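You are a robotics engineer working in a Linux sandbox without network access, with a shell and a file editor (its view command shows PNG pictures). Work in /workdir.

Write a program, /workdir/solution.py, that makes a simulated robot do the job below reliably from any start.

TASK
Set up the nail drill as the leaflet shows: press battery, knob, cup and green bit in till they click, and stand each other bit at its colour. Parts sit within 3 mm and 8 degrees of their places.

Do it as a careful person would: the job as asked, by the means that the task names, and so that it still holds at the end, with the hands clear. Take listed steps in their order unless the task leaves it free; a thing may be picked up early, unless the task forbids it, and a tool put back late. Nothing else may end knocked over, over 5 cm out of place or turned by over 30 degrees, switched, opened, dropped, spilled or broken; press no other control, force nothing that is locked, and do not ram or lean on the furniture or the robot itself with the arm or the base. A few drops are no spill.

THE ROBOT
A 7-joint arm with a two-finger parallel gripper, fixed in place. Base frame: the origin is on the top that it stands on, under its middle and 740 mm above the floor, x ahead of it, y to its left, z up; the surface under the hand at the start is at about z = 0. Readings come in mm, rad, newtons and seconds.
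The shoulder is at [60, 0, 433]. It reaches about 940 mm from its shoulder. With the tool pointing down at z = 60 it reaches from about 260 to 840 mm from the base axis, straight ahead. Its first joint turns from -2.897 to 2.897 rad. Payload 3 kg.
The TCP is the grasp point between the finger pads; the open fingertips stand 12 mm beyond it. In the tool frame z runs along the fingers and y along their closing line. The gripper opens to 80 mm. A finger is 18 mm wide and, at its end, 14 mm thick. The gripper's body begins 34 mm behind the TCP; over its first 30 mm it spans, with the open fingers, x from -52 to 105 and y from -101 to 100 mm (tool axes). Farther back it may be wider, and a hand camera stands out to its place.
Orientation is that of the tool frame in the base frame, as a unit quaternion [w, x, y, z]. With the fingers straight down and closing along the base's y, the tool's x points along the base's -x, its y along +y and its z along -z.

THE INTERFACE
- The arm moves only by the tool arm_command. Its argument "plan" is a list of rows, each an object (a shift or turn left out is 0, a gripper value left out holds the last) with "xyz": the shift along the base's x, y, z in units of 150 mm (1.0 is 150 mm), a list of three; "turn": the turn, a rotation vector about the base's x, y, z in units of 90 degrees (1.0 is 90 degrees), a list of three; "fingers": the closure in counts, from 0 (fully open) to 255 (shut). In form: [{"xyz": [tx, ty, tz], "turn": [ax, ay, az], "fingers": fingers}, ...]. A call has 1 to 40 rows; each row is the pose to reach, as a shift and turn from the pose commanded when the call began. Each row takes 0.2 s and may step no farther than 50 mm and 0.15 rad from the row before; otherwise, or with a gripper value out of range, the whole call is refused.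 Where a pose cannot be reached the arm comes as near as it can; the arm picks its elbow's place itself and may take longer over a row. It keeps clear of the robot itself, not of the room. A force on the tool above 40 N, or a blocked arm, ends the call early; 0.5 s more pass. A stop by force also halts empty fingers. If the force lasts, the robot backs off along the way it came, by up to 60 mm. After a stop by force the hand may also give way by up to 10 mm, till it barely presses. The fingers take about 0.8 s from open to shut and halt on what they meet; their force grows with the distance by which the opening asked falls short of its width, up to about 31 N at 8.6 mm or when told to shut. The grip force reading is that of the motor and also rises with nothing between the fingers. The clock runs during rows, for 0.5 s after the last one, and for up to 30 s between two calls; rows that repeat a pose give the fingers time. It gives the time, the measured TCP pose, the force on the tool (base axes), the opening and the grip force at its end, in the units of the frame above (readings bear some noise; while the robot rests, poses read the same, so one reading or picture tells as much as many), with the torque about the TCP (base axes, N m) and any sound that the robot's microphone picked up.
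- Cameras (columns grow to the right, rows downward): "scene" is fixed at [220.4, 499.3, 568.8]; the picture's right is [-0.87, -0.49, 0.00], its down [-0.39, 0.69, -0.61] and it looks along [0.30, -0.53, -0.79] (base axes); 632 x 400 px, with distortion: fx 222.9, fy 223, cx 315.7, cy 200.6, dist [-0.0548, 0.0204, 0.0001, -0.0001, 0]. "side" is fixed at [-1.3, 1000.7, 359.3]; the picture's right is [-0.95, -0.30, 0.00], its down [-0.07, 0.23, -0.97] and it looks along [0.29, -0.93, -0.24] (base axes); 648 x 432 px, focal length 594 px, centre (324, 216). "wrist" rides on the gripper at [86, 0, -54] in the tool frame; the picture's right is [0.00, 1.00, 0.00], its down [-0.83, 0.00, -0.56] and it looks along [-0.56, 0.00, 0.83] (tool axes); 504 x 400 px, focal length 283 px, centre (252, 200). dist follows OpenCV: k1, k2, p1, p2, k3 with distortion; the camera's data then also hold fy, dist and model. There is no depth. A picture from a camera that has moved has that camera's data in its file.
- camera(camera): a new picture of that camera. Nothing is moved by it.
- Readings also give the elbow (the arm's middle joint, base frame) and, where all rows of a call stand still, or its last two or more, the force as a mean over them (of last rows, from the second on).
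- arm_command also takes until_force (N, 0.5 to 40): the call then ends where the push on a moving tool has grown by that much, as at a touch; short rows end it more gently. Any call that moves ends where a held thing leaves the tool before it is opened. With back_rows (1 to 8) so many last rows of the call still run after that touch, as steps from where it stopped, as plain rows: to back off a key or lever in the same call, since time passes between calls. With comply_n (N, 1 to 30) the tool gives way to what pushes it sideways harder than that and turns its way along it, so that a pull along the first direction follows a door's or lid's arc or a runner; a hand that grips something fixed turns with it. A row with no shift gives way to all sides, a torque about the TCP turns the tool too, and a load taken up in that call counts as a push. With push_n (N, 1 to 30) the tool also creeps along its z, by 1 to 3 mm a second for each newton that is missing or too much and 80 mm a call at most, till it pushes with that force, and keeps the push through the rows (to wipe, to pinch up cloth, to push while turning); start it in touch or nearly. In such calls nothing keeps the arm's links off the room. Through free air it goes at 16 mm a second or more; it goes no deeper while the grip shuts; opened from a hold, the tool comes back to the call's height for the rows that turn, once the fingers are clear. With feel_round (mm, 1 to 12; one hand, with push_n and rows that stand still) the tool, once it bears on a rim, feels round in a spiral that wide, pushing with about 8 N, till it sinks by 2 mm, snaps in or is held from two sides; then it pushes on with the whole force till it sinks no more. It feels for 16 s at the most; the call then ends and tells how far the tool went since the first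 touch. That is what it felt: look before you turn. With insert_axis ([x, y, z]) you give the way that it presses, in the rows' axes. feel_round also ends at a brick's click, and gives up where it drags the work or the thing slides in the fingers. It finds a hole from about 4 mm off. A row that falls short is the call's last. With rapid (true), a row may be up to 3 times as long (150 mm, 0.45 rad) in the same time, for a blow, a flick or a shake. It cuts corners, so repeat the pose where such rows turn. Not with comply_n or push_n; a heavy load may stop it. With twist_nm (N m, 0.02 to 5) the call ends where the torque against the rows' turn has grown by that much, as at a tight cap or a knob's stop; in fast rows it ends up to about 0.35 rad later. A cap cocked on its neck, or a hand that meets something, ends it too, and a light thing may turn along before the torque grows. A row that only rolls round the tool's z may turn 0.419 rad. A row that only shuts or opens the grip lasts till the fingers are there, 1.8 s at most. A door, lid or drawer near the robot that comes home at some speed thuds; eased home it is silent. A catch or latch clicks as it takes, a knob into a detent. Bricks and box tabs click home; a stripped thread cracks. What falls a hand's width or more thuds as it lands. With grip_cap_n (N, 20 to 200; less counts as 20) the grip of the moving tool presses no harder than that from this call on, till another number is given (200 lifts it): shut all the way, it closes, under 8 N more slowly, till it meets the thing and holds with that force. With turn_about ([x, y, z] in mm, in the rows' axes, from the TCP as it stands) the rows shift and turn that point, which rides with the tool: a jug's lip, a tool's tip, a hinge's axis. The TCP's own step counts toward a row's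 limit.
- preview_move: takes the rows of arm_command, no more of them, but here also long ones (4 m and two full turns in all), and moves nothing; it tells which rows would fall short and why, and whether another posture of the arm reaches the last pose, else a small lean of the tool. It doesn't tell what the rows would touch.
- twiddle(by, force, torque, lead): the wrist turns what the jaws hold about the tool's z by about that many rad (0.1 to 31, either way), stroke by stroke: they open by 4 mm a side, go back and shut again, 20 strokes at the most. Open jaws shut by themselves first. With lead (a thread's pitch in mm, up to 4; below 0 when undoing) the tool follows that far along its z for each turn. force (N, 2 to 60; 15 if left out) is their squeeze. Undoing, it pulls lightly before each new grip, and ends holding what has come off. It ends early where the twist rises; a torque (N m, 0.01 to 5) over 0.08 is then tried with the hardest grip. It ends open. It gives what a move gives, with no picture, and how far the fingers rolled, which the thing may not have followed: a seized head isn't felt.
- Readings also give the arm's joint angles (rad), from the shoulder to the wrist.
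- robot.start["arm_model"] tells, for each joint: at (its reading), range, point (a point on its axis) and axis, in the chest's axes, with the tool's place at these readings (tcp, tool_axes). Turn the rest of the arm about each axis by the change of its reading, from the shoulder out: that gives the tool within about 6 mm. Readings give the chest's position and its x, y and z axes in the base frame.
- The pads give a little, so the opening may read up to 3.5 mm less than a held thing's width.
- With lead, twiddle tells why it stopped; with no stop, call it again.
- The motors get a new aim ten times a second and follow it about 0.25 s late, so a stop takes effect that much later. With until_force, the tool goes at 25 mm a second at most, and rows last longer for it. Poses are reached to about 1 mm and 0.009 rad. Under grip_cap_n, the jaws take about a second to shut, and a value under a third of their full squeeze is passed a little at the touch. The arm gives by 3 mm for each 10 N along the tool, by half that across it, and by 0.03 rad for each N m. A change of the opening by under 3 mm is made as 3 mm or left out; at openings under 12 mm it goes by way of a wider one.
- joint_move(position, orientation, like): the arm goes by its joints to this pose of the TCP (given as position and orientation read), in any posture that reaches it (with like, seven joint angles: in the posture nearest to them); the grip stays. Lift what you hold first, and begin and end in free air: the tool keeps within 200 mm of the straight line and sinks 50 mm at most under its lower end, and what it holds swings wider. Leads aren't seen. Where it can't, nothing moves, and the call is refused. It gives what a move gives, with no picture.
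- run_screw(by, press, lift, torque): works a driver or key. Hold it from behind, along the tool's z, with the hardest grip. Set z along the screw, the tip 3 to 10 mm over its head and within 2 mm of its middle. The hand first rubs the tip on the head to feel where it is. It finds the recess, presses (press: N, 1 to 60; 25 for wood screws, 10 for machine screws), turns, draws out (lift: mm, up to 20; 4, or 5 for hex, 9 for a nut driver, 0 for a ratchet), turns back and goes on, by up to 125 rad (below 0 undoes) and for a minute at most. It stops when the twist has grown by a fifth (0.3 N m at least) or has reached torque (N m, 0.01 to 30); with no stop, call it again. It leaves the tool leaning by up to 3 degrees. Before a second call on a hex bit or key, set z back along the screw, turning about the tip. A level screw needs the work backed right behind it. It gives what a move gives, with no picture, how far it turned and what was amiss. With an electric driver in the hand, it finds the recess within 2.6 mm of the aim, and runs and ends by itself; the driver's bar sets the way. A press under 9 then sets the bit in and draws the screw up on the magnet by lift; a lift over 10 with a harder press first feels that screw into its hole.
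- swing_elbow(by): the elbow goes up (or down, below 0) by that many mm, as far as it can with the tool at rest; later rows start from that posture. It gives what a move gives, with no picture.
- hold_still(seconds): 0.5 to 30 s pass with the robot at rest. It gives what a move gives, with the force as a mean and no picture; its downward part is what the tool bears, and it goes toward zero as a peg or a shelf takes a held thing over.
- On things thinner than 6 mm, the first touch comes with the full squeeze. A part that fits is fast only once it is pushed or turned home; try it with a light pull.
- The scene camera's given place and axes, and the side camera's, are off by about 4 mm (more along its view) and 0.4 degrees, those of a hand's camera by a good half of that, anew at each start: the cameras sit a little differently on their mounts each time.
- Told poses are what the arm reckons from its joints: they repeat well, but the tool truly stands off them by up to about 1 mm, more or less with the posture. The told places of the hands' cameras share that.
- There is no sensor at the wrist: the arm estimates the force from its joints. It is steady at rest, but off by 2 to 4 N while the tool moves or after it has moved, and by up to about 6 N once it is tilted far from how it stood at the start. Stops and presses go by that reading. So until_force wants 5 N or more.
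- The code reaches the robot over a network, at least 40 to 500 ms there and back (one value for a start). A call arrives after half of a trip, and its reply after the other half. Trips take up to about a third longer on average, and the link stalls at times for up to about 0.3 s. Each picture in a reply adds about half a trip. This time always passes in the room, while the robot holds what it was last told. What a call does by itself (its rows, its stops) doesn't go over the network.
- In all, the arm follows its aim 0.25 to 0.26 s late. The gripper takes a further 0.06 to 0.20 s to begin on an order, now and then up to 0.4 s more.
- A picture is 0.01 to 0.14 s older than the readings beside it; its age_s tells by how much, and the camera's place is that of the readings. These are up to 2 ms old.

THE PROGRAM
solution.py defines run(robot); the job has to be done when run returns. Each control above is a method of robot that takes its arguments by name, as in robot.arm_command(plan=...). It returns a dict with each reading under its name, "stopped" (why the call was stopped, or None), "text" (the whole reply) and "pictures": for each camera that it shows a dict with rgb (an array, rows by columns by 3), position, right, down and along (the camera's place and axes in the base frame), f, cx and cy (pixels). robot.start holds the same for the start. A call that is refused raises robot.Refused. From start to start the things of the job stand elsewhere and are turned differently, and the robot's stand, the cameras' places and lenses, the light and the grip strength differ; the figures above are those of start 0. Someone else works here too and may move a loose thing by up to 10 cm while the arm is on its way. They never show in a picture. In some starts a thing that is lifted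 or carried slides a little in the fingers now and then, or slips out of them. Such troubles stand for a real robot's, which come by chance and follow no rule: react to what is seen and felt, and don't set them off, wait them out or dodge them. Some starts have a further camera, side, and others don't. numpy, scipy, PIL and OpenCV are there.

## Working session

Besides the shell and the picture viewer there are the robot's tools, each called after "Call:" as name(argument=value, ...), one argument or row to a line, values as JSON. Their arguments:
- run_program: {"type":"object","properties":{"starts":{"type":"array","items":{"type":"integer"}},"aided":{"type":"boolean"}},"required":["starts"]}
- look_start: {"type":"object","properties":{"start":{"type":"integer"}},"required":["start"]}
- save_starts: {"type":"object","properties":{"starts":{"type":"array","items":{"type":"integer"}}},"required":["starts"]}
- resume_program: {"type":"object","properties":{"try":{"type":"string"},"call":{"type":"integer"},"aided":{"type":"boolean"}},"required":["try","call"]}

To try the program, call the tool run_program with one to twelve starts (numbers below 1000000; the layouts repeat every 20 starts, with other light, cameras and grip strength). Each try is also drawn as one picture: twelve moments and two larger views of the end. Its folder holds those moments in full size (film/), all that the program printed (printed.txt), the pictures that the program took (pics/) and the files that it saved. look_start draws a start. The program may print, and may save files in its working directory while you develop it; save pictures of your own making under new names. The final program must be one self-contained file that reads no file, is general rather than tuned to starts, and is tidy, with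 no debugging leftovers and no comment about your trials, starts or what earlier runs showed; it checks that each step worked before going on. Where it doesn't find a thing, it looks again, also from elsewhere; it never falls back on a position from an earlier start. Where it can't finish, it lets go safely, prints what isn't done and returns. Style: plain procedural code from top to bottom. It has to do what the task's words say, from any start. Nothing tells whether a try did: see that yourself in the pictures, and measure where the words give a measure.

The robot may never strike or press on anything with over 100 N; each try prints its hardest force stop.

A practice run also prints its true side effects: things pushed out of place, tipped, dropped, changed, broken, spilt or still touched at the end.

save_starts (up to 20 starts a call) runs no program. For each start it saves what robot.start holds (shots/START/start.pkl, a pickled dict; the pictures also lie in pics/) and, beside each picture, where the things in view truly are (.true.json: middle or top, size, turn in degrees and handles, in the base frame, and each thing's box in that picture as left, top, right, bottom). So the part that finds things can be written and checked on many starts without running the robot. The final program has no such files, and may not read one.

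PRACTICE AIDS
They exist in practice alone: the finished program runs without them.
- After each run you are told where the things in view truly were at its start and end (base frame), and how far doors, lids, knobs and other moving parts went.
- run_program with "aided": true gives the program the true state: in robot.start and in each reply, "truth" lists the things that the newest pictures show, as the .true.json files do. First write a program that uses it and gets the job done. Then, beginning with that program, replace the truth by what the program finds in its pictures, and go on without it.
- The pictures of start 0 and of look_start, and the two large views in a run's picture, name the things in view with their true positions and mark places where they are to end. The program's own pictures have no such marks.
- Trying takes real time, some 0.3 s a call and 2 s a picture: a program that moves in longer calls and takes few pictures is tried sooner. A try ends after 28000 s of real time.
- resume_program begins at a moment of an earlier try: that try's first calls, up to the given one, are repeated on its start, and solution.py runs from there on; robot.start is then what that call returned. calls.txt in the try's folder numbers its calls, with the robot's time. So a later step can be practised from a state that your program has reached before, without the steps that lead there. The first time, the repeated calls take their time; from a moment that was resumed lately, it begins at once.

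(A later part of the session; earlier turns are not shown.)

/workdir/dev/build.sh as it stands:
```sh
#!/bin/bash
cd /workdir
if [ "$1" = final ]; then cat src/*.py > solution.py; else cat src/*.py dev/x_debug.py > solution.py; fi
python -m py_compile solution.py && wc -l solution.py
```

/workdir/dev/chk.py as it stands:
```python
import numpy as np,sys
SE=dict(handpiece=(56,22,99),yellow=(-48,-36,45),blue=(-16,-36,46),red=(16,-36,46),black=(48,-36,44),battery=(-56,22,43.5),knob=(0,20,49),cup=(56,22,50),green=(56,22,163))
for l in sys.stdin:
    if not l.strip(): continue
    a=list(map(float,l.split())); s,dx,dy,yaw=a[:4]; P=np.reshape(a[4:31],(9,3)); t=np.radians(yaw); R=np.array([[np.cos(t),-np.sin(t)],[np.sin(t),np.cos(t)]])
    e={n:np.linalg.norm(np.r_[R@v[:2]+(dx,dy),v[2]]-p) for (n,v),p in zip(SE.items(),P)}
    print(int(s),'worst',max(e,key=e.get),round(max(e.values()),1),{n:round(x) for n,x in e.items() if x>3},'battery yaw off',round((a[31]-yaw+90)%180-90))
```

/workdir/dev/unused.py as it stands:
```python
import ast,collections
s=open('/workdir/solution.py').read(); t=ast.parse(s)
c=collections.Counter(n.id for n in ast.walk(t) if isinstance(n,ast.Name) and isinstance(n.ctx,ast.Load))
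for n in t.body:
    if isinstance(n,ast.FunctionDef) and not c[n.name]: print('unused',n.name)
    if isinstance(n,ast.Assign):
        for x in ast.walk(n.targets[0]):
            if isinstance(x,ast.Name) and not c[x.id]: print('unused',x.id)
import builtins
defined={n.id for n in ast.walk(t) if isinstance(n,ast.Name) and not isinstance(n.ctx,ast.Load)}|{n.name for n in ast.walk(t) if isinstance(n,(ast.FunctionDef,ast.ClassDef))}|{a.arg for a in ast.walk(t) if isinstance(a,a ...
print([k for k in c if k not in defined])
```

Call:
resume_program(
  try="024_start295",
  call=123,
  aided=true,
)

```text
start 295: the program ran to its end; ended at 352 s after 56 calls; force stops 0; side effects: none; picture: runs/052_start295/film.png
truly, at the start (base frame, mm): nail drill dock middle [316.0, 149.0, 26.0], turned 9.0 degrees; drill handpiece middle [315.0, 324.0, 59.0], turned 100.0 degrees; polishing bit middle [302.0, -141.0, 28.0], turned 86.0 degrees; polishing bit middle [199.0, -55.0, 30.0], turned -9.0 degrees; polishing bit middle [347.0, -62.0, 29.0], turned 86.0 degrees; polishing bit middle [268.0, -57.0, 27.0], turned 86.0 degrees; drill battery pack middle [184.0, 372.0, 49.0], turned -60.0 degrees; speed knob middle [222.0, 302.0, 29.0], turned 100.0 degrees; handpiece cup middle [423.0, 387.0, 15.0], turned -114.0 degrees; polishing bit middle [217.0, -133.0, 30.0], turned 86.0 degrees; nail drill parts board middle [250.0, 348.0, 10.0], turned -80.0 degrees; nail drill leaflet middle [562.0, 51.0, 133.0], turned -91.0 degrees
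truly, at the end (base frame, mm): nail drill dock middle [316.0, 149.0, 26.0], turned 9.0 degrees; drill handpiece middle [315.0, 324.0, 59.0], turned 100.0 degrees; polishing bit middle [271.0, -150.0, 28.0], turned 82.0 degrees; polishing bit middle [168.0, -73.0, 21.0], turned 35.0 degrees; polishing bit middle [310.0, -67.0, 29.0], turned 73.0 degrees; polishing bit middle [231.0, -71.0, 28.0], turned 86.0 degrees; drill battery pack middle [184.0, 372.0, 49.0], turned -60.0 degrees; speed knob middle [222.0, 302.0, 29.0], turned 100.0 degrees; handpiece cup middle [423.0, 387.0, 15.0], turned -114.0 degrees; polishing bit middle [185.0, -150.0, 30.0], turned 89.0 degrees; nail drill parts board middle [231.0, -109.0, 11.0], turned -89.0 degrees; nail drill leaflet middle [562.0, 51.0, 133.0], turned -91.0 degrees; nail drill parts board middle [250.0, 348.0, 10.0], turned -80.0 degrees
ap 0.0 blue [([199.0, -55.0, 30.0], 0)] board [([265.0, -97.0, 10.0], 0)] 
3 [216.1, -55.0, 42.6] F [0.5, -0.2, -0.2] gap 0.0 blue [([198.0, -54.0, 30.0], 1)] board [([264.0, -96.0, 10.0], 0)] 
4 [214.6, -54.9, 42.7] F [0.5, -0.7, 0.2] gap 0.0 blue [([195.0, -55.0, 29.0], 7)] board [([261.0, -96.0, 10.0], 0)] 
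5 [212.2, -54.8, 42.7] F [-0.1, -0.1, 1.2] gap 0.0 blue [([187.0, -54.0, 27.0], 8)] board [([260.0, -95.0, 10.0], 0)] 
6 [210.9, -54.8, 42.9] F [-0.4, -0.8, 0.8] gap 0.0 blue [([188.0, -54.0, 27.0], 8)] board [([260.0, -95.0, 10.0], 0)] 
7 [207.9, -54.2, 42.9] F [-0.1, -0.7, 0.5] gap 0.0 blue [([188.0, -54.0, 27.0], 8)] board [([260.0, -95.0, 10.0], 0)] 
8 [206.5, -54.4, 42.8] F [-0.5, -0.8, 1.1] gap 0.0 blue [([188.0, -54.0, 27.0], 6)] board [([260.0, -95.0, 10.0], 0)] 
9 [204.1, -54.1, 42.8] F [-0.1, 0.7, 0.9] gap 0.0 blue [([182.0, -57.0, 27.0], 11)] board [([256.0, -96.0, 10.0], 0)] 
10 [202.3, -54.4, 42.7] F [-0.6, 1.2, 1.6] gap 0.0 blue [([183.0, -57.0, 27.0], 10)] board [([256.0, -96.0, 10.0], 0)] 
11 [200.3, -53.8, 42.6] F [0.3, 0.9, -0.2] gap 0.0 blue [([181.0, -57.0, 26.0], 12)] board [([255.0, -96.0, 10.0], 0)] 
12 [198.8, -53.6, 42.4] F [0.0, 0.2, -0.3] gap 0.0 blue [([183.0, -58.0, 24.0], 18)] board [([252.0, -96.0, 10.0], 0)] 
13 [196.8, -54.2, 42.8] F [1.6, 0.0, 0.0] gap 0.0 blue [([181.0, -61.0, 24.0], 17)] board [([250.0, -98.0, 10.0], 0)] 
off [200.3, -53.9, 74.9] F [0.8, -0.6, 1.0] gap 26.1 blue [([181.0, -66.0, 23.0], 17)] board [([248.0, -101.0, 11.0], 0)] 
at [185.3, -66.7, 46.7] F [-0.8, 0.1, -0.1] gap 26.1 blue [([181.0, -73.0, 23.0], 17)] board [([245.0, -106.0, 10.0], 0)] 
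shut [185.2, -66.7, 46.4] F [0.2, 0.7, 0.9] gap 0.0 blue [([173.0, -67.0, 23.0], 22)] board [([234.0, -105.0, 10.0], 0)] stopped in row 3: th
up [185.6, -66.5, 51.5] F [-0.1, 0.4, 0.8] gap 0.0 blue [([172.0, -69.0, 22.0], 24)] board [([233.0, -106.0, 11.0], 0)] 
up [185.1, -66.9, 57.0] F [-0.5, 0.4, 0.5] gap 0.0 blue [([168.0, -73.0, 22.0], 29)] board [([232.0, -109.0, 11.0], 0)] 
up [185.0, -66.8, 61.3] F [-0.2, 1.3, 0.5] gap 0.0 blue [([168.0, -73.0, 21.0], 29)] board [([231.0, -109.0, 11.0], 0)] 
up [185.5, -66.9, 66.6] F [0.2, 0.0, 0.3] gap 0.0 blue [([168.0, -73.0, 21.0], 29)] board [([231.0, -109.0, 11.0], 0)] 
up [184.6, -67.4, 71.7] F [0.1, 0.6, -0.1] gap 0.0 blue [([168.0, -73.0, 21.0], 29)] board [([231.0, -109.0, 11.0], 0)] 
up [184.7, -66.9, 76.3] F [-1.0, -0.7, 1.3] gap 0.0 blue [([168.0, -73.0, 21.0], 29)] board [([231.0, -109.0, 11.0], 0)]
```

```bash
cd /workdir && dev/build.sh final && python dev/unused.py; awk 'length>120' solution.py; diff -r src /tmp/src_049
```

```text
1914 solution.py
unused run
['np', 'ConvexHull', 'cv2', 'Rotation', 'trouble']
diff -r src/f_find.py /tmp/src_049/f_find.py
164,167c164
<     """The height of the mat, the board or the dock that lies under each point.
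< 
<     A point that is nearer to an edge than to the top above it, and within the inset, counts as beside that edge.
<     """
---
>     """The height of the mat, the board or the dock that lies under each point, by this much within their edges."""
171,173c168,169
<             local = apply(inverse(things[name]), points)
<             within = (size_of(name)[:2] / 2 - abs(local[..., :2])).min(-1)
<             ground = np.maximum(ground, things[name][0][2] * (within > np.clip(-local[..., 2], 0, inset)))
---
>             over = (abs(apply(inverse(things[name]), points)[..., :2]) < size_of(name)[:2] / 2 - inset).all(-1)
>             ground = np.maximum(ground, things[name][0][2] * over)
180c176,177
<     An upright part goes all the way into a hole, one that leans may stick at any depth.
---
>     An upright part goes all the way into a hole, one that leans may stick at any depth. One that lies on the mat
>     may reach a little under an edge.
183c180
<     ground = ground_under(corners, 6)
---
>     ground = ground_under(corners, 6 * (middle_of(name, pose)[2] < 18))
190,195d186
< def fit_upended(name, pose, views):
<     """Like fit, for the part turned end for end about its main piece."""
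<     upended = compose(pose, (2 * SHAPES[name][0]['middle'], turn(X * np.pi)))
<     return fit(name, upended, views, (2, 2, 2, 3, 3, 3), (3, 2, 2))
< 
< 
220c211,212
<         best = max(best, fit_upended(name, best[0], near), key=worth)
---
>         upended = compose(best[0], (2 * main['middle'], turn(X * np.pi)))
>         best = max(best, fit(name, upended, near, (2, 2, 2, 3, 3, 3), (3, 2, 2)), key=worth)
diff -r src/g_look.py /tmp/src_049/g_look.py
180c180
<     """How far the views show a part to stand over its seat; None if they don't show it there, the right way up."""
---
>     """How far the views show a part to stand over its seat; None if they don't show it there."""
185,186d184
<     if name == 'cup' and merit(fit_upended(name, pose, views)[1]) > merit(rows) + 3:
<         return None
```

Call:
run_program(
  starts=[430,431,432,433,434,435,436,437,438,439],
)

```text
start 430: the program ran to its end; ended at 1190 s after 687 calls; force stops 0; side effects: none; picture: runs/053_start430/film.png
truly, at the start (base frame, mm): nail drill dock middle [367.0, -91.0, 26.0], turned 177.0 degrees; drill handpiece middle [520.0, 26.0, 59.0], turned 39.0 degrees; polishing bit middle [115.0, -292.0, 28.0], turned 41.0 degrees; polishing bit middle [141.0, -129.0, 21.0], turned 89.0 degrees; polishing bit middle [201.0, -268.0, 29.0], turned 41.0 degrees; polishing bit middle [149.0, -209.0, 27.0], turned 41.0 degrees; drill battery pack middle [500.0, 163.0, 49.0], turned -121.0 degrees; speed knob middle [457.0, 96.0, 29.0], turned 39.0 degrees; handpiece cup middle [575.0, 76.0, 30.0], turned 39.0 degrees; nail drill leaflet middle [573.0, -211.0, 133.0], turned -133.0 degrees; nail drill parts board middle [119.0, -235.0, 10.0], turned -139.0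 degrees
truly, at the end (base frame, mm): nail drill dock middle [367.0, -91.0, 26.0], turned 176.0 degrees; drill handpiece middle [310.0, -110.0, 99.0], turned 59.0 degrees; polishing bit middle [417.0, -58.0, 45.0], turned 48.0 degrees; polishing bit middle [385.0, -56.0, 46.0], turned -166.0 degrees; polishing bit middle [353.0, -54.0, 46.0], turned 100.0 degrees; polishing bit middle [321.0, -53.0, 44.0], turned -151.0 degrees; drill battery pack middle [421.0, -116.0, 44.0], turned 176.0 degrees; speed knob middle [366.0, -111.0, 49.0], turned -126.0 degrees; handpiece cup middle [310.0, -110.0, 50.0], turned 62.0 degrees; polishing bit middle [310.0, -110.0, 163.0], turned 104.0 degrees; nail drill parts board middle [511.0, 97.0, 10.0], turned -140.0 degrees
The nail drill is set up.

start 431: the program ran to its end; ended at 1271 s after 734 calls; force stops 0; side effects: none; picture: runs/053_start431/film.png
truly, at the start (base frame, mm): nail drill dock middle [414.0, -19.0, 26.0], turned -141.0 degrees; drill handpiece middle [577.0, 81.0, 59.0], turned 50.0 degrees; polishing bit middle [192.0, -224.0, 28.0], turned 41.0 degrees; polishing bit middle [173.0, -80.0, 29.0], turned 41.0 degrees; polishing bit middle [279.0, -199.0, 29.0], turned 41.0 degrees; polishing bit middle [288.0, -88.0, 5.0], turned -26.0 degrees; drill battery pack middle [530.0, 211.0, 49.0], turned -110.0 degrees; speed knob middle [501.0, 138.0, 29.0], turned 50.0 degrees; handpiece cup middle [621.0, 141.0, 30.0], turned 50.0 degrees; polishing bit middle [136.0, -160.0, 30.0], turned 41.0 degrees; nail drill leaflet middle [572.0, -198.0, 133.0], turned -135.0 degrees; nail drill parts board middle [553.0, 146.0, 10.0], turned -130.0 degrees; nail drill parts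 board middle [196.0, -167.0, 10.0], turned -139.0 degrees
truly, at the end (base frame, mm): nail drill dock middle [415.0, -20.0, 26.0], turned -141.0 degrees; drill handpiece middle [385.0, -71.0, 99.0], turned 34.0 degrees; polishing bit middle [430.0, 38.0, 45.0], turned -81.0 degrees; polishing bit middle [404.0, 18.0, 46.0], turned 117.0 degrees; polishing bit middle [380.0, -1.0, 46.0], turned 114.0 degrees; polishing bit middle [355.0, -22.0, 44.0], turned 135.0 degrees; drill battery pack middle [472.0, -2.0, 44.0], turned -141.0 degrees; speed knob middle [427.0, -35.0, 49.0], turned 140.0 degrees; handpiece cup middle [385.0, -72.0, 50.0], turned -130.0 degrees; polishing bit middle [385.0, -71.0, 163.0], turned 115.0 degrees
Trouble: the black slipped out of the fingers.
The nail drill is set up.

start 432: the program ran to its end; ended at 977 s after 641 calls; force stops 0; side effects: none; picture: runs/053_start432/film.png
truly, at the start (base frame, mm): nail drill dock middle [430.0, -20.0, 26.0], turned 109.0 degrees; drill handpiece middle [590.0, 104.0, 59.0], turned 44.0 degrees; polishing bit middle [252.0, -218.0, 28.0], turned 42.0 degrees; polishing bit middle [232.0, -75.0, 29.0], turned 42.0 degrees; polishing bit middle [338.0, -193.0, 29.0], turned 42.0 degrees; polishing bit middle [285.0, -134.0, 27.0], turned 42.0 degrees; drill battery pack middle [558.0, 239.0, 49.0], turned -116.0 degrees; speed knob middle [521.0, 169.0, 29.0], turned 44.0 degrees; handpiece cup middle [660.0, 65.0, 20.0], turned -21.0 degrees; polishing bit middle [196.0, -154.0, 30.0], turned 42.0 degrees; nail drill leaflet middle [533.0, -252.0, 133.0], turned -136.0 degrees; nail drill parts board middle [256.0, -161.0, 10.0], turned -138.0 degrees
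truly, at the end (base frame, mm): nail drill dock middle [430.0, -20.0, 26.0], turned 109.0 degrees; drill handpiece middle [392.0, 25.0, 99.0], turned 28.0 degrees; polishing bit middle [480.0, -54.0, 45.0], turned 149.0 degrees; polishing bit middle [470.0, -23.0, 46.0], turned -45.0 degrees; polishing bit middle [459.0, 7.0, 46.0], turned 84.0 degrees; polishing bit middle [449.0, 37.0, 44.0], turned 165.0 degrees; drill battery pack middle [428.0, -80.0, 44.0], turned -71.0 degrees; speed knob middle [412.0, -27.0, 49.0], turned 125.0 degrees; handpiece cup middle [391.0, 25.0, 50.0], turned 46.0 degrees; polishing bit middle [392.0, 25.0, 163.0], turned 115.0 degrees
The nail drill is set up.

start 433: the program ran to its end; ended at 1580 s after 753 calls; force stops 0; side effects: none; picture: runs/053_start433/film.png
truly, at the start (base frame, mm): nail drill dock middle [302.0, 126.0, 26.0], turned -113.0 degrees; drill handpiece middle [308.0, 312.0, 59.0], turned 84.0 degrees; polishing bit middle [312.0, -178.0, 28.0], turned 88.0 degrees; polishing bit middle [194.0, -94.0, 29.0], turned 88.0 degrees; polishing bit middle [353.0, -98.0, 29.0], turned 88.0 degrees; polishing bit middle [257.0, -18.0, 5.0], turned 69.0 degrees; drill battery pack middle [196.0, 394.0, 49.0], turned -76.0 degrees; speed knob middle [213.0, 317.0, 29.0], turned 84.0 degrees; handpiece cup middle [423.0, 375.0, 15.0], turned -83.0 degrees; polishing bit middle [227.0, -175.0, 30.0], turned 88.0 degrees; nail drill leaflet middle [531.0, 13.0, 133.0], turned -92.0 degrees; nail drill parts board middle [273.0, -136.0, 10.0], turned -92.0 degrees
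truly, at the end (base frame, mm): nail drill dock middle [302.0, 126.0, 26.0], turned -113.0 degrees; drill handpiece middle [300.0, 66.0, 99.0], turned -8.0 degrees; polishing bit middle [288.0, 184.0, 45.0], turned 56.0 degrees; polishing bit middle [275.0, 154.0, 46.0], turned 140.0 degrees; polishing bit middle [263.0, 125.0, 46.0], turned -134.0 degrees; polishing bit middle [250.0, 96.0, 44.0], turned -30.0 degrees; drill battery pack middle [344.0, 169.0, 43.0], turned -113.0 degrees; speed knob middle [320.0, 118.0, 49.0], turned -109.0 degrees; handpiece cup middle [300.0, 66.0, 50.0], turned -45.0 degrees; polishing bit middle [300.0, 66.0, 163.0], turned 144.0 degrees; nail drill leaflet middle [531.0, 13.0, 133.0], turned -92.0 degrees
Trouble: the hand was held up on its way.
Trouble: the hand was held up on its way.
Trouble: the arm found no way.
Trouble: the hand was held up on its way.
The nail drill is set up.

start 434: the program ran to its end; ended at 1100 s after 753 calls; force stops 1, the hardest at 40 N; side effects: none; picture: runs/053_start434/film.png
truly, at the start (base frame, mm): nail drill dock middle [399.0, 2.0, 26.0], turned 156.0 degrees; drill handpiece middle [544.0, 89.0, 59.0], turned 33.0 degrees; polishing bit middle [186.0, -235.0, 28.0], turned 53.0 degrees; polishing bit middle [231.0, -42.0, 7.0], turned -126.0 degrees; polishing bit middle [265.0, -193.0, 29.0], turned 53.0 degrees; polishing bit middle [241.0, -59.0, 5.0], turned 57.0 degrees; drill battery pack middle [536.0, 228.0, 49.0], turned -127.0 degrees; speed knob middle [487.0, 166.0, 29.0], turned 33.0 degrees; handpiece cup middle [604.0, 134.0, 30.0], turned 33.0 degrees; polishing bit middle [118.0, -183.0, 30.0], turned 53.0 degrees; nail drill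 leaflet middle [586.0, -168.0, 133.0], turned -133.0 degrees; nail drill parts board middle [178.0, -178.0, 10.0], turned -127.0 degrees; nail drill parts board middle [540.0, 158.0, 10.0], turned -147.0 degrees
truly, at the end (base frame, mm): nail drill dock middle [399.0, 2.0, 26.0], turned 156.0 degrees; drill handpiece middle [340.0, 5.0, 99.0], turned -129.0 degrees; polishing bit middle [457.0, 16.0, 45.0], turned 113.0 degrees; polishing bit middle [429.0, 29.0, 46.0], turned 0.0 degrees; polishing bit middle [400.0, 41.0, 46.0], turned -80.0 degrees; polishing bit middle [370.0, 55.0, 44.0], turned 135.0 degrees; drill battery pack middle [441.0, -41.0, 44.0], turned 156.0 degrees; speed knob middle [391.0, -16.0, 49.0], turned 127.0 degrees; handpiece cup middle [339.0, 5.0, 50.0], turned 154.0 degrees; polishing bit middle [340.0, 5.0, 163.0], turned 108.0 degrees
Trouble: the black is not where it was.
The nail drill is set up.

start 435: the program ran to its end; ended at 1147 s after 703 calls; force stops 1, the hardest at 40 N; side effects: none; picture: runs/053_start435/film.png
truly, at the start (base frame, mm): nail drill dock middle [316.0, 149.0, 26.0], turned 9.0 degrees; drill handpiece middle [315.0, 324.0, 59.0], turned 100.0 degrees; polishing bit middle [302.0, -140.0, 28.0], turned 86.0 degrees; polishing bit middle [199.0, -55.0, 30.0], turned -9.0 degrees; polishing bit middle [347.0, -62.0, 29.0], turned 86.0 degrees; polishing bit middle [268.0, -57.0, 27.0], turned 86.0 degrees; drill battery pack middle [184.0, 372.0, 49.0], turned -60.0 degrees; speed knob middle [222.0, 302.0, 29.0], turned 100.0 degrees; handpiece cup middle [423.0, 388.0, 15.0], turned -114.0 degrees; polishing bit middle [217.0, -133.0, 30.0], turned 86.0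 degrees; nail drill leaflet middle [562.0, 51.0, 133.0], turned -91.0 degrees; nail drill parts board middle [265.0, -97.0, 10.0], turned -94.0 degrees
truly, at the end (base frame, mm): nail drill dock middle [316.0, 149.0, 26.0], turned 9.0 degrees; drill handpiece middle [368.0, 179.0, 99.0], turned 70.0 degrees; polishing bit middle [274.0, 106.0, 45.0], turned -114.0 degrees; polishing bit middle [186.0, -62.0, 24.0], turned -6.0 degrees; polishing bit middle [337.0, 116.0, 46.0], turned 79.0 degrees; polishing bit middle [369.0, 121.0, 44.0], turned 34.0 degrees; drill battery pack middle [258.0, 163.0, 44.0], turned -172.0 degrees; speed knob middle [313.0, 169.0, 49.0], turned -4.0 degrees; handpiece cup middle [369.0, 179.0, 50.0], turned 34.0 degrees; polishing bit middle [368.0, 179.0, 163.0], turned 147.0 degrees; nail drill leaflet middle [562.0, 51.0, 133.0], turned -91.0 degrees; nail drill parts board middle [253.0, -106.0, 10.0], turned -96.0 degrees
Trouble: the blue did not come away.
Trouble: the yellow is not where it was.
Trouble: the blue slipped out of the fingers.
Trouble: the blue did not come away.
Not done: blue

start 436: the program ran to its end; ended at 1735 s after 1050 calls; force stops 0; side effects: none; picture: runs/053_start436/film.png
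truly, at the start (base frame, mm): nail drill dock middle [265.0, 104.0, 26.0], turned 163.0 degrees; drill handpiece middle [282.0, 276.0, 59.0], turned 83.0 degrees; polishing bit middle [247.0, -227.0, 28.0], turned 88.0 degrees; polishing bit middle [129.0, -143.0, 29.0], turned 88.0 degrees; polishing bit middle [288.0, -147.0, 29.0], turned 88.0 degrees; polishing bit middle [195.0, -68.0, 5.0], turned 115.0 degrees; drill battery pack middle [172.0, 360.0, 49.0], turned -77.0 degrees; speed knob middle [187.0, 283.0, 29.0], turned 83.0 degrees; handpiece cup middle [286.0, 351.0, 30.0], turned 83.0 degrees; polishing bit middle [162.0, -224.0, 30.0], turned 88.0 degrees; nail drill leaflet middle [512.0, 87.0, 133.0], turned -86.0 degrees; nail drill parts board middle [208.0, -185.0, 10.0], turned -92.0 degrees
truly, at the end (base frame, mm): nail drill dock middle [265.0, 104.0, 26.0], turned 163.0 degrees; drill handpiece middle [204.0, 99.0, 99.0], turned 28.0 degrees; polishing bit middle [321.0, 125.0, 45.0], turned -162.0 degrees; polishing bit middle [290.0, 134.0, 46.0], turned -152.0 degrees; polishing bit middle [259.0, 144.0, 46.0], turned 83.0 degrees; polishing bit middle [230.0, 152.0, 44.0], turned 1.0 degrees; drill battery pack middle [312.0, 67.0, 44.0], turned 163.0 degrees; speed knob middle [259.0, 85.0, 49.0], turned -10.0 degrees; handpiece cup middle [205.0, 99.0, 50.0], turned -144.0 degrees; polishing bit middle [204.0, 99.0, 163.0], turned 161.0 degrees; nail drill leaflet middle [512.0, 87.0, 133.0], turned -86.0 degrees
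Trouble: the red is not where it was.
Trouble: the blue did not find its way in.
Trouble: the blue did not find its way in.
Trouble: the blue did not find its way in.
The nail drill is set up.

start 437: the program ran to its end; ended at 1736 s after 910 calls; force stops 0; side effects: none; picture: runs/053_start437/film.png
truly, at the start (base frame, mm): nail drill dock middle [353.0, 196.0, 26.0], turned -76.0 degrees; drill handpiece middle [318.0, 383.0, 59.0], turned 97.0 degrees; polishing bit middle [320.0, -123.0, 28.0], turned 90.0 degrees; polishing bit middle [173.0, 23.0, 7.0], turned 78.0 degrees; polishing bit middle [359.0, -42.0, 29.0], turned 90.0 degrees; polishing bit middle [299.0, 36.0, 5.0], turned -69.0 degrees; drill battery pack middle [190.0, 438.0, 49.0], turned -63.0 degrees; speed knob middle [224.0, 366.0, 29.0], turned 97.0 degrees; handpiece cup middle [304.0, 457.0, 30.0], turned 97.0 degrees; polishing bit middle [235.0, -122.0, 30.0], turned 90.0 degrees; nail drill parts board middle [254.0, 410.0, 10.0], turned -83.0 degrees; nail drill leaflet middle [559.0, 118.0, 133.0], turned -86.0 degrees
truly, at the end (base frame, mm): nail drill dock middle [353.0, 197.0, 26.0], turned -77.0 degrees; drill handpiece middle [388.0, 148.0, 99.0], turned -129.0 degrees; polishing bit middle [307.0, 235.0, 45.0], turned -30.0 degrees; polishing bit middle [315.0, 204.0, 46.0], turned -90.0 degrees; polishing bit middle [322.0, 173.0, 46.0], turned 129.0 degrees; polishing bit middle [329.0, 141.0, 44.0], turned 134.0 degrees; drill battery pack middle [362.0, 256.0, 44.0], turned -77.0 degrees; speed knob middle [373.0, 201.0, 49.0], turned -6.0 degrees; handpiece cup middle [387.0, 147.0, 50.0], turned 91.0 degrees; polishing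 bit middle [388.0, 148.0, 163.0], turned 159.0 degrees; nail drill leaflet middle [559.0, 118.0, 133.0], turned -86.0 degrees; nail drill parts board middle [280.0, -82.0, 10.0], turned -90.0 degrees
Trouble: the yellow slipped out of the fingers.
The nail drill is set up.

start 438: the program ran to its end; ended at 1258 s after 747 calls; force stops 0; side effects: none; picture: runs/053_start438/film.png
truly, at the start (base frame, mm): nail drill dock middle [291.0, 259.0, 26.0], turned -96.0 degrees; drill handpiece middle [318.0, 444.0, 59.0], turned 72.0 degrees; polishing bit middle [294.0, -33.0, 28.0], turned 94.0 degrees; polishing bit middle [206.0, 125.0, 7.0], turned -90.0 degrees; polishing bit middle [326.0, 51.0, 29.0], turned 95.0 degrees; polishing bit middle [274.0, 113.0, 5.0], turned 114.0 degrees; drill battery pack middle [225.0, 547.0, 49.0], turned -88.0 degrees; speed knob middle [226.0, 468.0, 29.0], turned 72.0 degrees; handpiece cup middle [336.0, 517.0, 30.0], turned 72.0 degrees; polishing bit middle [208.0, -39.0, 30.0], turned 95.0 degrees; nail drill parts board middle [272.0, 495.0, 10.0], turned -108.0 degrees
truly, at the end (base frame, mm): nail drill dock middle [291.0, 259.0, 26.0], turned -97.0 degrees; drill handpiece middle [306.0, 200.0, 99.0], turned -134.0 degrees; polishing bit middle [261.0, 310.0, 45.0], turned 92.0 degrees; polishing bit middle [257.0, 278.0, 46.0], turned 15.0 degrees; polishing bit middle [253.0, 247.0, 46.0], turned 141.0 degrees; polishing bit middle [250.0, 215.0, 44.0], turned 45.0 degrees; drill battery pack middle [319.0, 312.0, 44.0], turned -97.0 degrees; speed knob middle [311.0, 256.0, 49.0], turned -20.0 degrees; handpiece cup middle [306.0, 200.0, 50.0], turned 126.0 degrees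; polishing bit middle [306.0, 200.0, 163.0], turned 131.0 degrees; nail drill leaflet middle [530.0, 210.0, 133.0], turned -90.0 degrees; nail drill parts board middle [250.0, 4.0, 10.0], turned -85.0 degrees
The nail drill is set up.

start 439: the program ran to its end; ended at 866 s after 571 calls; force stops 0; side effects: none; picture: runs/053_start439/film.png
truly, at the start (base frame, mm): nail drill dock middle [260.0, -196.0, 26.0], turned -35.0 degrees; drill handpiece middle [438.0, -35.0, 59.0], turned 62.0 degrees; polishing bit middle [54.0, -382.0, 28.0], turned 48.0 degrees; polishing bit middle [54.0, -209.0, 21.0], turned 168.0 degrees; polishing bit middle [137.0, -348.0, 29.0], turned 48.0 degrees; polishing bit middle [79.0, -295.0, 27.0], turned 48.0 degrees; drill battery pack middle [365.0, 83.0, 49.0], turned -98.0 degrees; speed knob middle [352.0, 5.0, 29.0], turned 62.0 degrees; handpiece cup middle [469.0, 33.0, 30.0], turned 62.0 degrees; polishing bit middle [-8.0, -324.0, 30.0], turned 48.0 degrees; nail drill leaflet middle [435.0, -380.0, 133.0], turned -136.0 degrees
truly, at the end (base frame, mm): nail drill dock middle [260.0, -196.0, 26.0], turned -35.0 degrees; drill handpiece middle [318.0, -209.0, 99.0], turned 27.0 degrees; polishing bit middle [200.0, -197.0, 45.0], turned -174.0 degrees; polishing bit middle [225.0, -216.0, 46.0], turned -107.0 degrees; polishing bit middle [252.0, -234.0, 46.0], turned -117.0 degrees; polishing bit middle [278.0, -253.0, 44.0], turned -14.0 degrees; drill battery pack middle [227.0, -146.0, 43.0], turned 145.0 degrees; speed knob middle [271.0, -179.0, 49.0], turned -57.0 degrees; handpiece cup middle [318.0, -210.0, 50.0], turned -24.0 degrees; polishing bit middle [318.0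, -209.0, 163.0], turned 115.0 degrees; nail drill parts board middle [401.0, 24.0, 10.0], turned -118.0 degrees
The nail drill is set up.
```

```bash
cd /workdir && cp -r src /tmp/src_053 && cp solution.py /tmp/solution_053.py && python dev/chk.py <<'E'
430 367 -91 176 310 -110 99 417 -58 45 385 -56 46 353 -54 46 321 -53 44 421 -116 44 366 -111 49 310 -110 50 310 -110 163 176
431 415 -20 -141 385 -71 99 430 38 45 404 18 46 380 -1 46 355 -22 44 472 -2 44 427 -35 49 385 -72 50 385 -71 163 -141
432 430 -20 109 392 25 99 480 -54 45 470 -23 46 459 7 46 449 37 44 428 -80 44 412 -27 49 391 25 50 392 25 163 -71
433 302 126 -113 300 66 99 288 184 45 275 154 46 263 125 46 250 96 44 344 169 43 320 118 49 300 66 50 300 66 163 -113
434 399 2 156 340 5 99 457 16 45 429 29 46 400 41 46 370 55 44 441 -41 44 391 -16 49 339 5 50 340 5 163 156
435 316 149 9 368 179 99 274 106 45 186 -62 24 337 116 46 369 121 44 258 163 44 313 169 49 369 179 50 368 179 163 -172
436 265 104 163 204 99 99 321 125 45 290 134 46 259 144 46 230 152 44 312 67 44 259 85 49 205 99 50 204 99 163 163
437 353 197 -77 388 148 99 307 235 45 315 204 46 322 173 46 329 141 44 362 256 44 373 201 49 387 147 50 388 148 163 -77
438 291 259 -97 306 200 99 261 310 45 257 278 46 253 247 46 250 215 44 319 312 44 311 256 49 306 200 50 306 200 163 -97
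439 260 -196 -35 318 -209 99 200 -197 45 225 -216 46 252 -234 46 278 -253 44 227 -146 43 271 -179 49 318 -210 50 318 -209 163 145
E
```

```text
430 worst black 1.4 {} battery yaw off 0
431 worst handpiece 1.4 {} battery yaw off 0
432 worst handpiece 1.3 {} battery yaw off 0
433 worst blue 0.8 {} battery yaw off 0
434 worst handpiece 1.2 {} battery yaw off 0
435 worst blue 211.5 {'blue': 212} battery yaw off -1
436 worst red 1.5 {} battery yaw off 0
437 worst black 1.2 {} battery yaw off 0
438 worst blue 1.3 {} battery yaw off 0
439 worst blue 1.3 {} battery yaw off 0
```

Call:
run_program(
  starts=[440,441,442,443,444,445,446,447,448,449],
)

```text
start 440: the program ran to its end; ended at 1550 s after 860 calls; force stops 0; side effects: none; picture: runs/054_start440/film.png
truly, at the start (base frame, mm): nail drill dock middle [327.0, 165.0, 26.0], turned 162.0 degrees; drill handpiece middle [303.0, 368.0, 59.0], turned 82.0 degrees; polishing bit middle [310.0, -129.0, 28.0], turned 100.0 degrees; polishing bit middle [178.0, -70.0, 29.0], turned 100.0 degrees; polishing bit middle [334.0, -42.0, 29.0], turned 100.0 degrees; polishing bit middle [257.0, -56.0, 27.0], turned 100.0 degrees; drill battery pack middle [194.0, 454.0, 49.0], turned -78.0 degrees; speed knob middle [209.0, 377.0, 29.0], turned 82.0 degrees; handpiece cup middle [485.0, 463.0, 15.0], turned 63.0 degrees; polishing bit middle [226.0, -143.0, 30.0], turned 100.0 degrees; nail drill parts board middle [249.0, 411.0, 10.0], turned -98.0 degrees; nail drill leaflet middle [554.0, 199.0, 133.0], turned -90.0 degrees
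truly, at the end (base frame, mm): nail drill dock middle [327.0, 165.0, 26.0], turned 162.0 degrees; drill handpiece middle [267.0, 161.0, 99.0], turned -67.0 degrees; polishing bit middle [384.0, 185.0, 45.0], turned 99.0 degrees; polishing bit middle [354.0, 195.0, 46.0], turned 99.0 degrees; polishing bit middle [324.0, 204.0, 46.0], turned 48.0 degrees; polishing bit middle [293.0, 214.0, 44.0], turned -123.0 degrees; drill battery pack middle [374.0, 127.0, 44.0], turned 162.0 degrees; speed knob middle [321.0, 146.0, 49.0], turned 86.0 degrees; handpiece cup middle [267.0, 161.0, 50.0], turned 100.0 degrees; polishing bit middle [267.0, 161.0, 163.0], turned 164.0 degrees; nail drill leaflet middle [554.0, 199.0, 133.0], turned -90.0 degrees; nail drill parts board middle [264.0, -95.0, 10.0], turned -80.0 degrees
Trouble: the cup slipped out of the fingers.
Trouble: the hand cannot get at the cup.
Trouble: the hand cannot get at the cup.
Trouble: the cup slipped out of the fingers.
Trouble: the cup slipped out of the fingers.
Trouble: the cup slipped out of the fingers.
The nail drill is set up.

start 441: the program ran to its end; ended at 991 s after 693 calls; force stops 0; side effects: none; picture: runs/054_start441/film.png
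truly, at the start (base frame, mm): nail drill dock middle [371.0, -43.0, 26.0], turned 145.0 degrees; drill handpiece middle [558.0, 81.0, 59.0], turned 42.0 degrees; polishing bit middle [216.0, -249.0, 28.0], turned 47.0 degrees; polishing bit middle [240.0, -72.0, 7.0], turned 84.0 degrees; polishing bit middle [299.0, -216.0, 29.0], turned 47.0 degrees; polishing bit middle [242.0, -162.0, 27.0], turned 47.0 degrees; drill battery pack middle [531.0, 218.0, 49.0], turned -118.0 degrees; speed knob middle [492.0, 149.0, 29.0], turned 42.0 degrees; handpiece cup middle [611.0, 135.0, 30.0], turned 42.0 degrees; polishing bit middle [154.0, -189.0, 30.0], turned 47.0 degrees; nail drill parts board middle [214.0, -191.0, 10.0], turned -133.0 degrees; nail drill leaflet middle [630.0, -172.0, 133.0], turned -132.0 degrees
truly, at the end (base frame, mm): nail drill dock middle [370.0, -43.0, 26.0], turned 145.0 degrees; drill handpiece middle [313.0, -29.0, 99.0], turned -96.0 degrees; polishing bit middle [431.0, -42.0, 45.0], turned 162.0 degrees; polishing bit middle [404.0, -23.0, 46.0], turned -76.0 degrees; polishing bit middle [377.0, -4.0, 46.0], turned 83.0 degrees; polishing bit middle [352.0, 14.0, 44.0], turned -143.0 degrees; drill battery pack middle [403.0, -93.0, 44.0], turned -35.0 degrees; speed knob middle [359.0, -59.0, 49.0], turned 156.0 degrees; handpiece cup middle [312.0, -29.0, 50.0], turned 174.0 degrees; polishing bit middle [312.0, -28.0, 163.0], turned 101.0 degrees
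The nail drill is set up.

start 442: the program ran to its end; ended at 1208 s after 717 calls; force stops 0; side effects: none; picture: runs/054_start442/film.png
truly, at the start (base frame, mm): nail drill dock middle [312.0, 194.0, 26.0], turned 147.0 degrees; drill handpiece middle [321.0, 390.0, 59.0], turned 87.0 degrees; polishing bit middle [314.0, -135.0, 28.0], turned 91.0 degrees; polishing bit middle [192.0, -57.0, 29.0], turned 91.0 degrees; polishing bit middle [351.0, -53.0, 29.0], turned 91.0 degrees; polishing bit middle [285.0, 23.0, 5.0], turned -87.0 degrees; drill battery pack middle [205.0, 467.0, 49.0], turned -73.0 degrees; speed knob middle [226.0, 390.0, 29.0], turned 87.0 degrees; handpiece cup middle [321.0, 465.0, 30.0], turned 87.0 degrees; polishing bit middle [229.0, -136.0, 30.0], turned 91.0 degrees; nail drill parts board middle [263.0, 428.0, 10.0], turned -93.0 degrees; nail drill leaflet middle [576.0, 179.0, 133.0], turned -90.0 degrees
truly, at the end (base frame, mm): nail drill dock middle [313.0, 193.0, 26.0], turned 147.0 degrees; drill handpiece middle [253.0, 205.0, 99.0], turned 117.0 degrees; polishing bit middle [372.0, 198.0, 45.0], turned -44.0 degrees; polishing bit middle [346.0, 215.0, 46.0], turned 86.0 degrees; polishing bit middle [318.0, 232.0, 46.0], turned -165.0 degrees; polishing bit middle [292.0, 250.0, 44.0], turned -60.0 degrees; drill battery pack middle [348.0, 145.0, 44.0], turned -32.0 degrees; speed knob middle [302.0, 177.0, 49.0], turned -171.0 degrees; handpiece cup middle [254.0, 205.0, 50.0], turned -48.0 degrees; polishing bit middle [253.0, 205.0, 163.0], turned 165.0 degrees; nail drill leaflet middle [576.0, 179.0, 133.0], turned -90.0 degrees; nail drill parts board middle [273.0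, -95.0, 10.0], turned -89.0 degrees
Trouble: the cup slipped out of the fingers.
The nail drill is set up.

start 443: the program ran to its end; ended at 1350 s after 750 calls; force stops 0; side effects: none; picture: runs/054_start443/film.png
truly, at the start (base frame, mm): nail drill dock middle [335.0, 217.0, 26.0], turned 8.0 degrees; drill handpiece middle [331.0, 461.0, 59.0], turned 84.0 degrees; polishing bit middle [290.0, -12.0, 28.0], turned 90.0 degrees; polishing bit middle [170.0, 69.0, 29.0], turned 90.0 degrees; polishing bit middle [329.0, 69.0, 29.0], turned 90.0 degrees; polishing bit middle [250.0, 69.0, 27.0], turned 90.0 degrees; drill battery pack middle [219.0, 543.0, 49.0], turned -76.0 degrees; speed knob middle [236.0, 466.0, 29.0], turned 84.0 degrees; handpiece cup middle [414.0, 542.0, 21.0], turned 3.0 degrees; polishing bit middle [205.0, -11.0, 30.0], turned 90.0 degrees; nail drill leaflet middle [579.0, 243.0, 133.0], turned -89.0 degrees; nail drill parts board middle [275.0, 502.0, 10.0], turned -96.0 degrees; nail drill parts board middle [250.0, 29.0, 10.0], turned -90.0 degrees
truly, at the end (base frame, mm): nail drill dock middle [335.0, 217.0, 26.0], turned 8.0 degrees; drill handpiece middle [388.0, 247.0, 99.0], turned -4.0 degrees; polishing bit middle [293.0, 175.0, 45.0], turned 48.0 degrees; polishing bit middle [324.0, 179.0, 46.0], turned -43.0 degrees; polishing bit middle [356.0, 184.0, 46.0], turned 102.0 degrees; polishing bit middle [388.0, 188.0, 44.0], turned -41.0 degrees; drill battery pack middle [277.0, 231.0, 44.0], turned 8.0 degrees; speed knob middle [332.0, 237.0, 49.0], turned -72.0 degrees; handpiece cup middle [388.0, 247.0, 50.0], turned 90.0 degrees; polishing bit middle [388.0, 247.0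, 163.0], turned 116.0 degrees; nail drill parts board middle [250.0, 29.0, 10.0], turned -90.0 degrees; nail drill leaflet middle [579.0, 243.0, 133.0], turned -89.0 degrees
Trouble: the knob slipped out of the fingers.
Trouble: the cup slipped out of the fingers.
The nail drill is set up.

start 444: the program ran to its end; ended at 1369 s after 874 calls; force stops 0; side effects: none; picture: runs/054_start444/film.png
truly, at the start (base frame, mm): nail drill dock middle [336.0, 193.0, 26.0], turned -15.0 degrees; drill handpiece middle [310.0, 383.0, 59.0], turned 90.0 degrees; polishing bit middle [294.0, -126.0, 28.0], turned 90.0 degrees; polishing bit middle [173.0, -46.0, 29.0], turned 91.0 degrees; polishing bit middle [331.0, -45.0, 29.0], turned 91.0 degrees; polishing bit middle [253.0, -45.0, 27.0], turned 91.0 degrees; drill battery pack middle [190.0, 453.0, 49.0], turned -70.0 degrees; speed knob middle [215.0, 378.0, 29.0], turned 90.0 degrees; handpiece cup middle [430.0, 431.0, 15.0], turned 83.0 degrees; polishing bit middle [208.0, -126.0, 30.0], turned 91.0 degrees; nail drill parts board middle [250.0, 418.0, 10.0], turned -90.0 degrees; nail drill leaflet middle [560.0, 172.0, 133.0], turned -90.0 degrees
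truly, at the end (base frame, mm): nail drill dock middle [336.0, 193.0, 26.0], turned -15.0 degrees; drill handpiece middle [396.0, 200.0, 99.0], turned 85.0 degrees; polishing bit middle [281.0, 171.0, 45.0], turned 102.0 degrees; polishing bit middle [312.0, 162.0, 46.0], turned 75.0 degrees; polishing bit middle [342.0, 154.0, 46.0], turned 116.0 degrees; polishing bit middle [373.0, 146.0, 44.0], turned -63.0 degrees; drill battery pack middle [288.0, 229.0, 43.0], turned -15.0 degrees; speed knob middle [342.0, 212.0, 49.0], turned 118.0 degrees; handpiece cup middle [396.0, 200.0, 50.0], turned 120.0 degrees; polishing bit middle [396.0, 200.0, 163.0], turned 167.0 degrees; nail drill leaflet middle [560.0, 172.0, 133.0], turned -90.0 degrees; nail drill parts board middle [253.0, -86.0, 10.0], turned -90.0 degrees
Trouble: the blue slipped out of the fingers.
Trouble: the blue slipped out of the fingers.
Trouble: the yellow slipped out of the fingers.
The nail drill is set up.

start 445: the program ran to its end; ended at 1090 s after 653 calls; force stops 0; side effects: none; picture: runs/054_start445/film.png
truly, at the start (base frame, mm): nail drill dock middle [315.0, 203.0, 26.0], turned -43.0 degrees; drill handpiece middle [340.0, 383.0, 59.0], turned 90.0 degrees; polishing bit middle [320.0, -114.0, 28.0], turned 95.0 degrees; polishing bit middle [194.0, -44.0, 29.0], turned 95.0 degrees; polishing bit middle [352.0, -30.0, 29.0], turned 95.0 degrees; polishing bit middle [273.0, -37.0, 27.0], turned 95.0 degrees; drill battery pack middle [220.0, 453.0, 49.0], turned -70.0 degrees; speed knob middle [245.0, 378.0, 29.0], turned 90.0 degrees; handpiece cup middle [427.0, 398.0, 15.0], turned 76.0 degrees; polishing bit middle [235.0, -120.0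, 30.0], turned 95.0 degrees; nail drill leaflet middle [556.0, 44.0, 133.0], turned -97.0 degrees; nail drill parts board middle [277.0, -77.0, 10.0], turned -85.0 degrees
truly, at the end (base frame, mm): nail drill dock middle [315.0, 203.0, 26.0], turned -43.0 degrees; drill handpiece middle [371.0, 182.0, 99.0], turned -129.0 degrees; polishing bit middle [256.0, 209.0, 45.0], turned -121.0 degrees; polishing bit middle [279.0, 188.0, 46.0], turned -159.0 degrees; polishing bit middle [302.0, 166.0, 46.0], turned -169.0 degrees; polishing bit middle [326.0, 144.0, 44.0], turned -70.0 degrees; drill battery pack middle [288.0, 258.0, 44.0], turned -43.0 degrees; speed knob middle [328.0, 218.0, 49.0], turned 8.0 degrees; handpiece cup middle [371.0, 182.0, 50.0], turned 82.0 degrees; polishing bit middle [371.0, 182.0, 163.0], turned 158.0 degrees; nail drill leaflet middle [556.0, 44.0, 133.0], turned -97.0 degrees; nail drill parts board middle [277.0, -77.0, 10.0], turned -85.0 degrees
The nail drill is set up.

start 446: the program ran to its end; ended at 1123 s after 664 calls; force stops 0; side effects: none; picture: runs/054_start446/film.png
truly, at the start (base frame, mm): nail drill dock middle [312.0, 123.0, 26.0], turned 156.0 degrees; drill handpiece middle [312.0, 319.0, 59.0], turned 92.0 degrees; polishing bit middle [312.0, -173.0, 28.0], turned 100.0 degrees; polishing bit middle [179.0, -114.0, 29.0], turned 100.0 degrees; polishing bit middle [336.0, -87.0, 29.0], turned 100.0 degrees; polishing bit middle [258.0, -100.0, 27.0], turned 100.0 degrees; drill battery pack middle [189.0, 384.0, 49.0], turned -68.0 degrees; speed knob middle [217.0, 310.0, 29.0], turned 92.0 degrees; handpiece cup middle [411.0, 422.0, 15.0], turned -75.0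 degrees; polishing bit middle [228.0, -187.0, 30.0], turned 100.0 degrees; nail drill leaflet middle [545.0, 114.0, 133.0], turned -84.0 degrees; nail drill parts board middle [265.0, -140.0, 10.0], turned -80.0 degrees
truly, at the end (base frame, mm): nail drill dock middle [312.0, 123.0, 26.0], turned 156.0 degrees; drill handpiece middle [252.0, 126.0, 99.0], turned -162.0 degrees; polishing bit middle [370.0, 137.0, 45.0], turned -37.0 degrees; polishing bit middle [341.0, 150.0, 46.0], turned 119.0 degrees; polishing bit middle [312.0, 163.0, 46.0], turned 92.0 degrees; polishing bit middle [283.0, 176.0, 44.0], turned -154.0 degrees; drill battery pack middle [354.0, 81.0, 44.0], turned 156.0 degrees; speed knob middle [303.0, 105.0, 49.0], turned 154.0 degrees; handpiece cup middle [251.0, 126.0, 50.0], turned -24.0 degrees; polishing bit middle [252.0, 126.0, 163.0], turned -180.0 degrees; nail drill leaflet middle [545.0, 114.0, 133.0], turned -84.0 degrees
Trouble: the handpiece slipped out of the fingers.
The nail drill is set up.

start 447: the program ran to its end; ended at 1134 s after 764 calls; force stops 0; side effects: none; picture: runs/054_start447/film.png
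truly, at the start (base frame, mm): nail drill dock middle [291.0, 167.0, 26.0], turned -69.0 degrees; drill handpiece middle [316.0, 388.0, 59.0], turned 101.0 degrees; polishing bit middle [313.0, -132.0, 28.0], turned 92.0 degrees; polishing bit middle [189.0, -56.0, 29.0], turned 92.0 degrees; polishing bit middle [348.0, -49.0, 29.0], turned 92.0 degrees; polishing bit middle [221.0, 20.0, 5.0], turned -120.0 degrees; drill battery pack middle [186.0, 435.0, 49.0], turned -59.0 degrees; speed knob middle [224.0, 366.0, 29.0], turned 101.0 degrees; handpiece cup middle [415.0, 456.0, 15.0], turned 96.0 degrees; polishing bit middle [227.0, -134.0, 30.0], turned 92.0 degrees; nail drill parts board middle [251.0, 412.0, 10.0], turned -79.0 degrees; nail drill leaflet middle [565.0, 142.0, 133.0], turned -89.0 degrees
truly, at the end (base frame, mm): nail drill dock middle [291.0, 167.0, 26.0], turned -69.0 degrees; drill handpiece middle [332.0, 123.0, 99.0], turned 56.0 degrees; polishing bit middle [240.0, 199.0, 45.0], turned -27.0 degrees; polishing bit middle [263.0, 139.0, 46.0], turned -69.0 degrees; polishing bit middle [275.0, 109.0, 44.0], turned 30.0 degrees; drill battery pack middle [291.0, 227.0, 44.0], turned -69.0 degrees; speed knob middle [310.0, 174.0, 49.0], turned -59.0 degrees; handpiece cup middle [332.0, 123.0, 50.0], turned -58.0 degrees; polishing bit middle [332.0, 123.0, 163.0], turned 118.0 degrees; nail drill leaflet middle [565.0, 142.0, 133.0], turned -89.0 degrees; nail drill parts board middle [271.0, -93.0, 10.0], turned -88.0 degrees
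Trouble: the blue slipped out of the fingers.
Trouble: the blue or its place was not found.
Trouble: the blue or its place was not found.
Trouble: the blue or its place was not found.
Trouble: the blue or its place was not found.
Trouble: the blue or its place was not found.
Trouble: the blue or its place was not found.
Not done: blue

start 448: the program ran to its end; ended at 1115 s after 678 calls; force stops 0; side effects: none; picture: runs/054_start448/film.png
truly, at the start (base frame, mm): nail drill dock middle [318.0, 162.0, 26.0], turned 87.0 degrees; drill handpiece middle [317.0, 367.0, 59.0], turned 97.0 degrees; polishing bit middle [310.0, -135.0, 28.0], turned 95.0 degrees; polishing bit middle [183.0, -64.0, 29.0], turned 95.0 degrees; polishing bit middle [341.0, -51.0, 29.0], turned 95.0 degrees; polishing bit middle [268.0, 27.0, 4.0], turned 139.0 degrees; drill battery pack middle [190.0, 422.0, 49.0], turned -63.0 degrees; speed knob middle [224.0, 351.0, 29.0], turned 97.0 degrees; handpiece cup middle [304.0, 441.0, 30.0], turned 97.0 degrees; polishing bit middle [224.0, -141.0, 30.0], turned 95.0 degrees; nail drill parts board middle [254.0, 395.0, 10.0], turned -83.0 degrees
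truly, at the end (base frame, mm): nail drill dock middle [318.0, 161.0, 26.0], turned 88.0 degrees; drill handpiece middle [299.0, 219.0, 99.0], turned 84.0 degrees; polishing bit middle [352.0, 112.0, 45.0], turned -65.0 degrees; polishing bit middle [353.0, 144.0, 46.0], turned 44.0 degrees; polishing bit middle [355.0, 176.0, 46.0], turned 168.0 degrees; polishing bit middle [356.0, 208.0, 44.0], turned -2.0 degrees; drill battery pack middle [294.0, 106.0, 43.0], turned -93.0 degrees; speed knob middle [298.0, 162.0, 49.0], turned -88.0 degrees; handpiece cup middle [299.0, 218.0, 50.0], turned -75.0 degrees; polishing bit middle [299.0, 219.0, 163.0], turned 107.0 degrees; nail drill leaflet middle [569.0, 76.0, 133.0], turned -91.0 degrees; nail drill parts board middle [266.0, -97.0, 10.0], turned -85.0 degrees
Trouble: the cup slipped out of the fingers.
The nail drill is set up.

start 449: the program ran to its end; ended at 1179 s after 711 calls; force stops 0; side effects: none; picture: runs/054_start449/film.png
truly, at the start (base frame, mm): nail drill dock middle [384.0, -48.0, 26.0], turned -52.0 degrees; drill handpiece middle [564.0, 120.0, 59.0], turned 54.0 degrees; polishing bit middle [190.0, -239.0, 28.0], turned 47.0 degrees; polishing bit middle [157.0, -98.0, 29.0], turned 47.0 degrees; polishing bit middle [274.0, -205.0, 29.0], turned 47.0 degrees; polishing bit middle [317.0, -120.0, 5.0], turned -102.0 degrees; drill battery pack middle [508.0, 247.0, 49.0], turned -106.0 degrees; speed knob middle [484.0, 172.0, 29.0], turned 54.0 degrees; handpiece cup middle [676.0, 110.0, 17.0], turned -110.0 degrees; polishing bit middle [128.0, -180.0, 30.0], turned 47.0 degrees; nail drill parts board middle [536.0, 183.0, 10.0], turned -126.0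 degrees
truly, at the end (base frame, mm): nail drill dock middle [383.0, -48.0, 26.0], turned -52.0 degrees; drill handpiece middle [434.0, -79.0, 99.0], turned 176.0 degrees; polishing bit middle [326.0, -31.0, 45.0], turned 44.0 degrees; polishing bit middle [345.0, -57.0, 46.0], turned -97.0 degrees; polishing bit middle [365.0, -82.0, 46.0], turned -146.0 degrees; polishing bit middle [384.0, -108.0, 44.0], turned -179.0 degrees; drill battery pack middle [367.0, 10.0, 43.0], turned 128.0 degrees; speed knob middle [399.0, -35.0, 49.0], turned 126.0 degrees; handpiece cup middle [435.0, -79.0, 50.0], turned 30.0 degrees; polishing bit middle [434.0, -79.0, 163.0], turned 134.0 degrees
The nail drill is set up.
```

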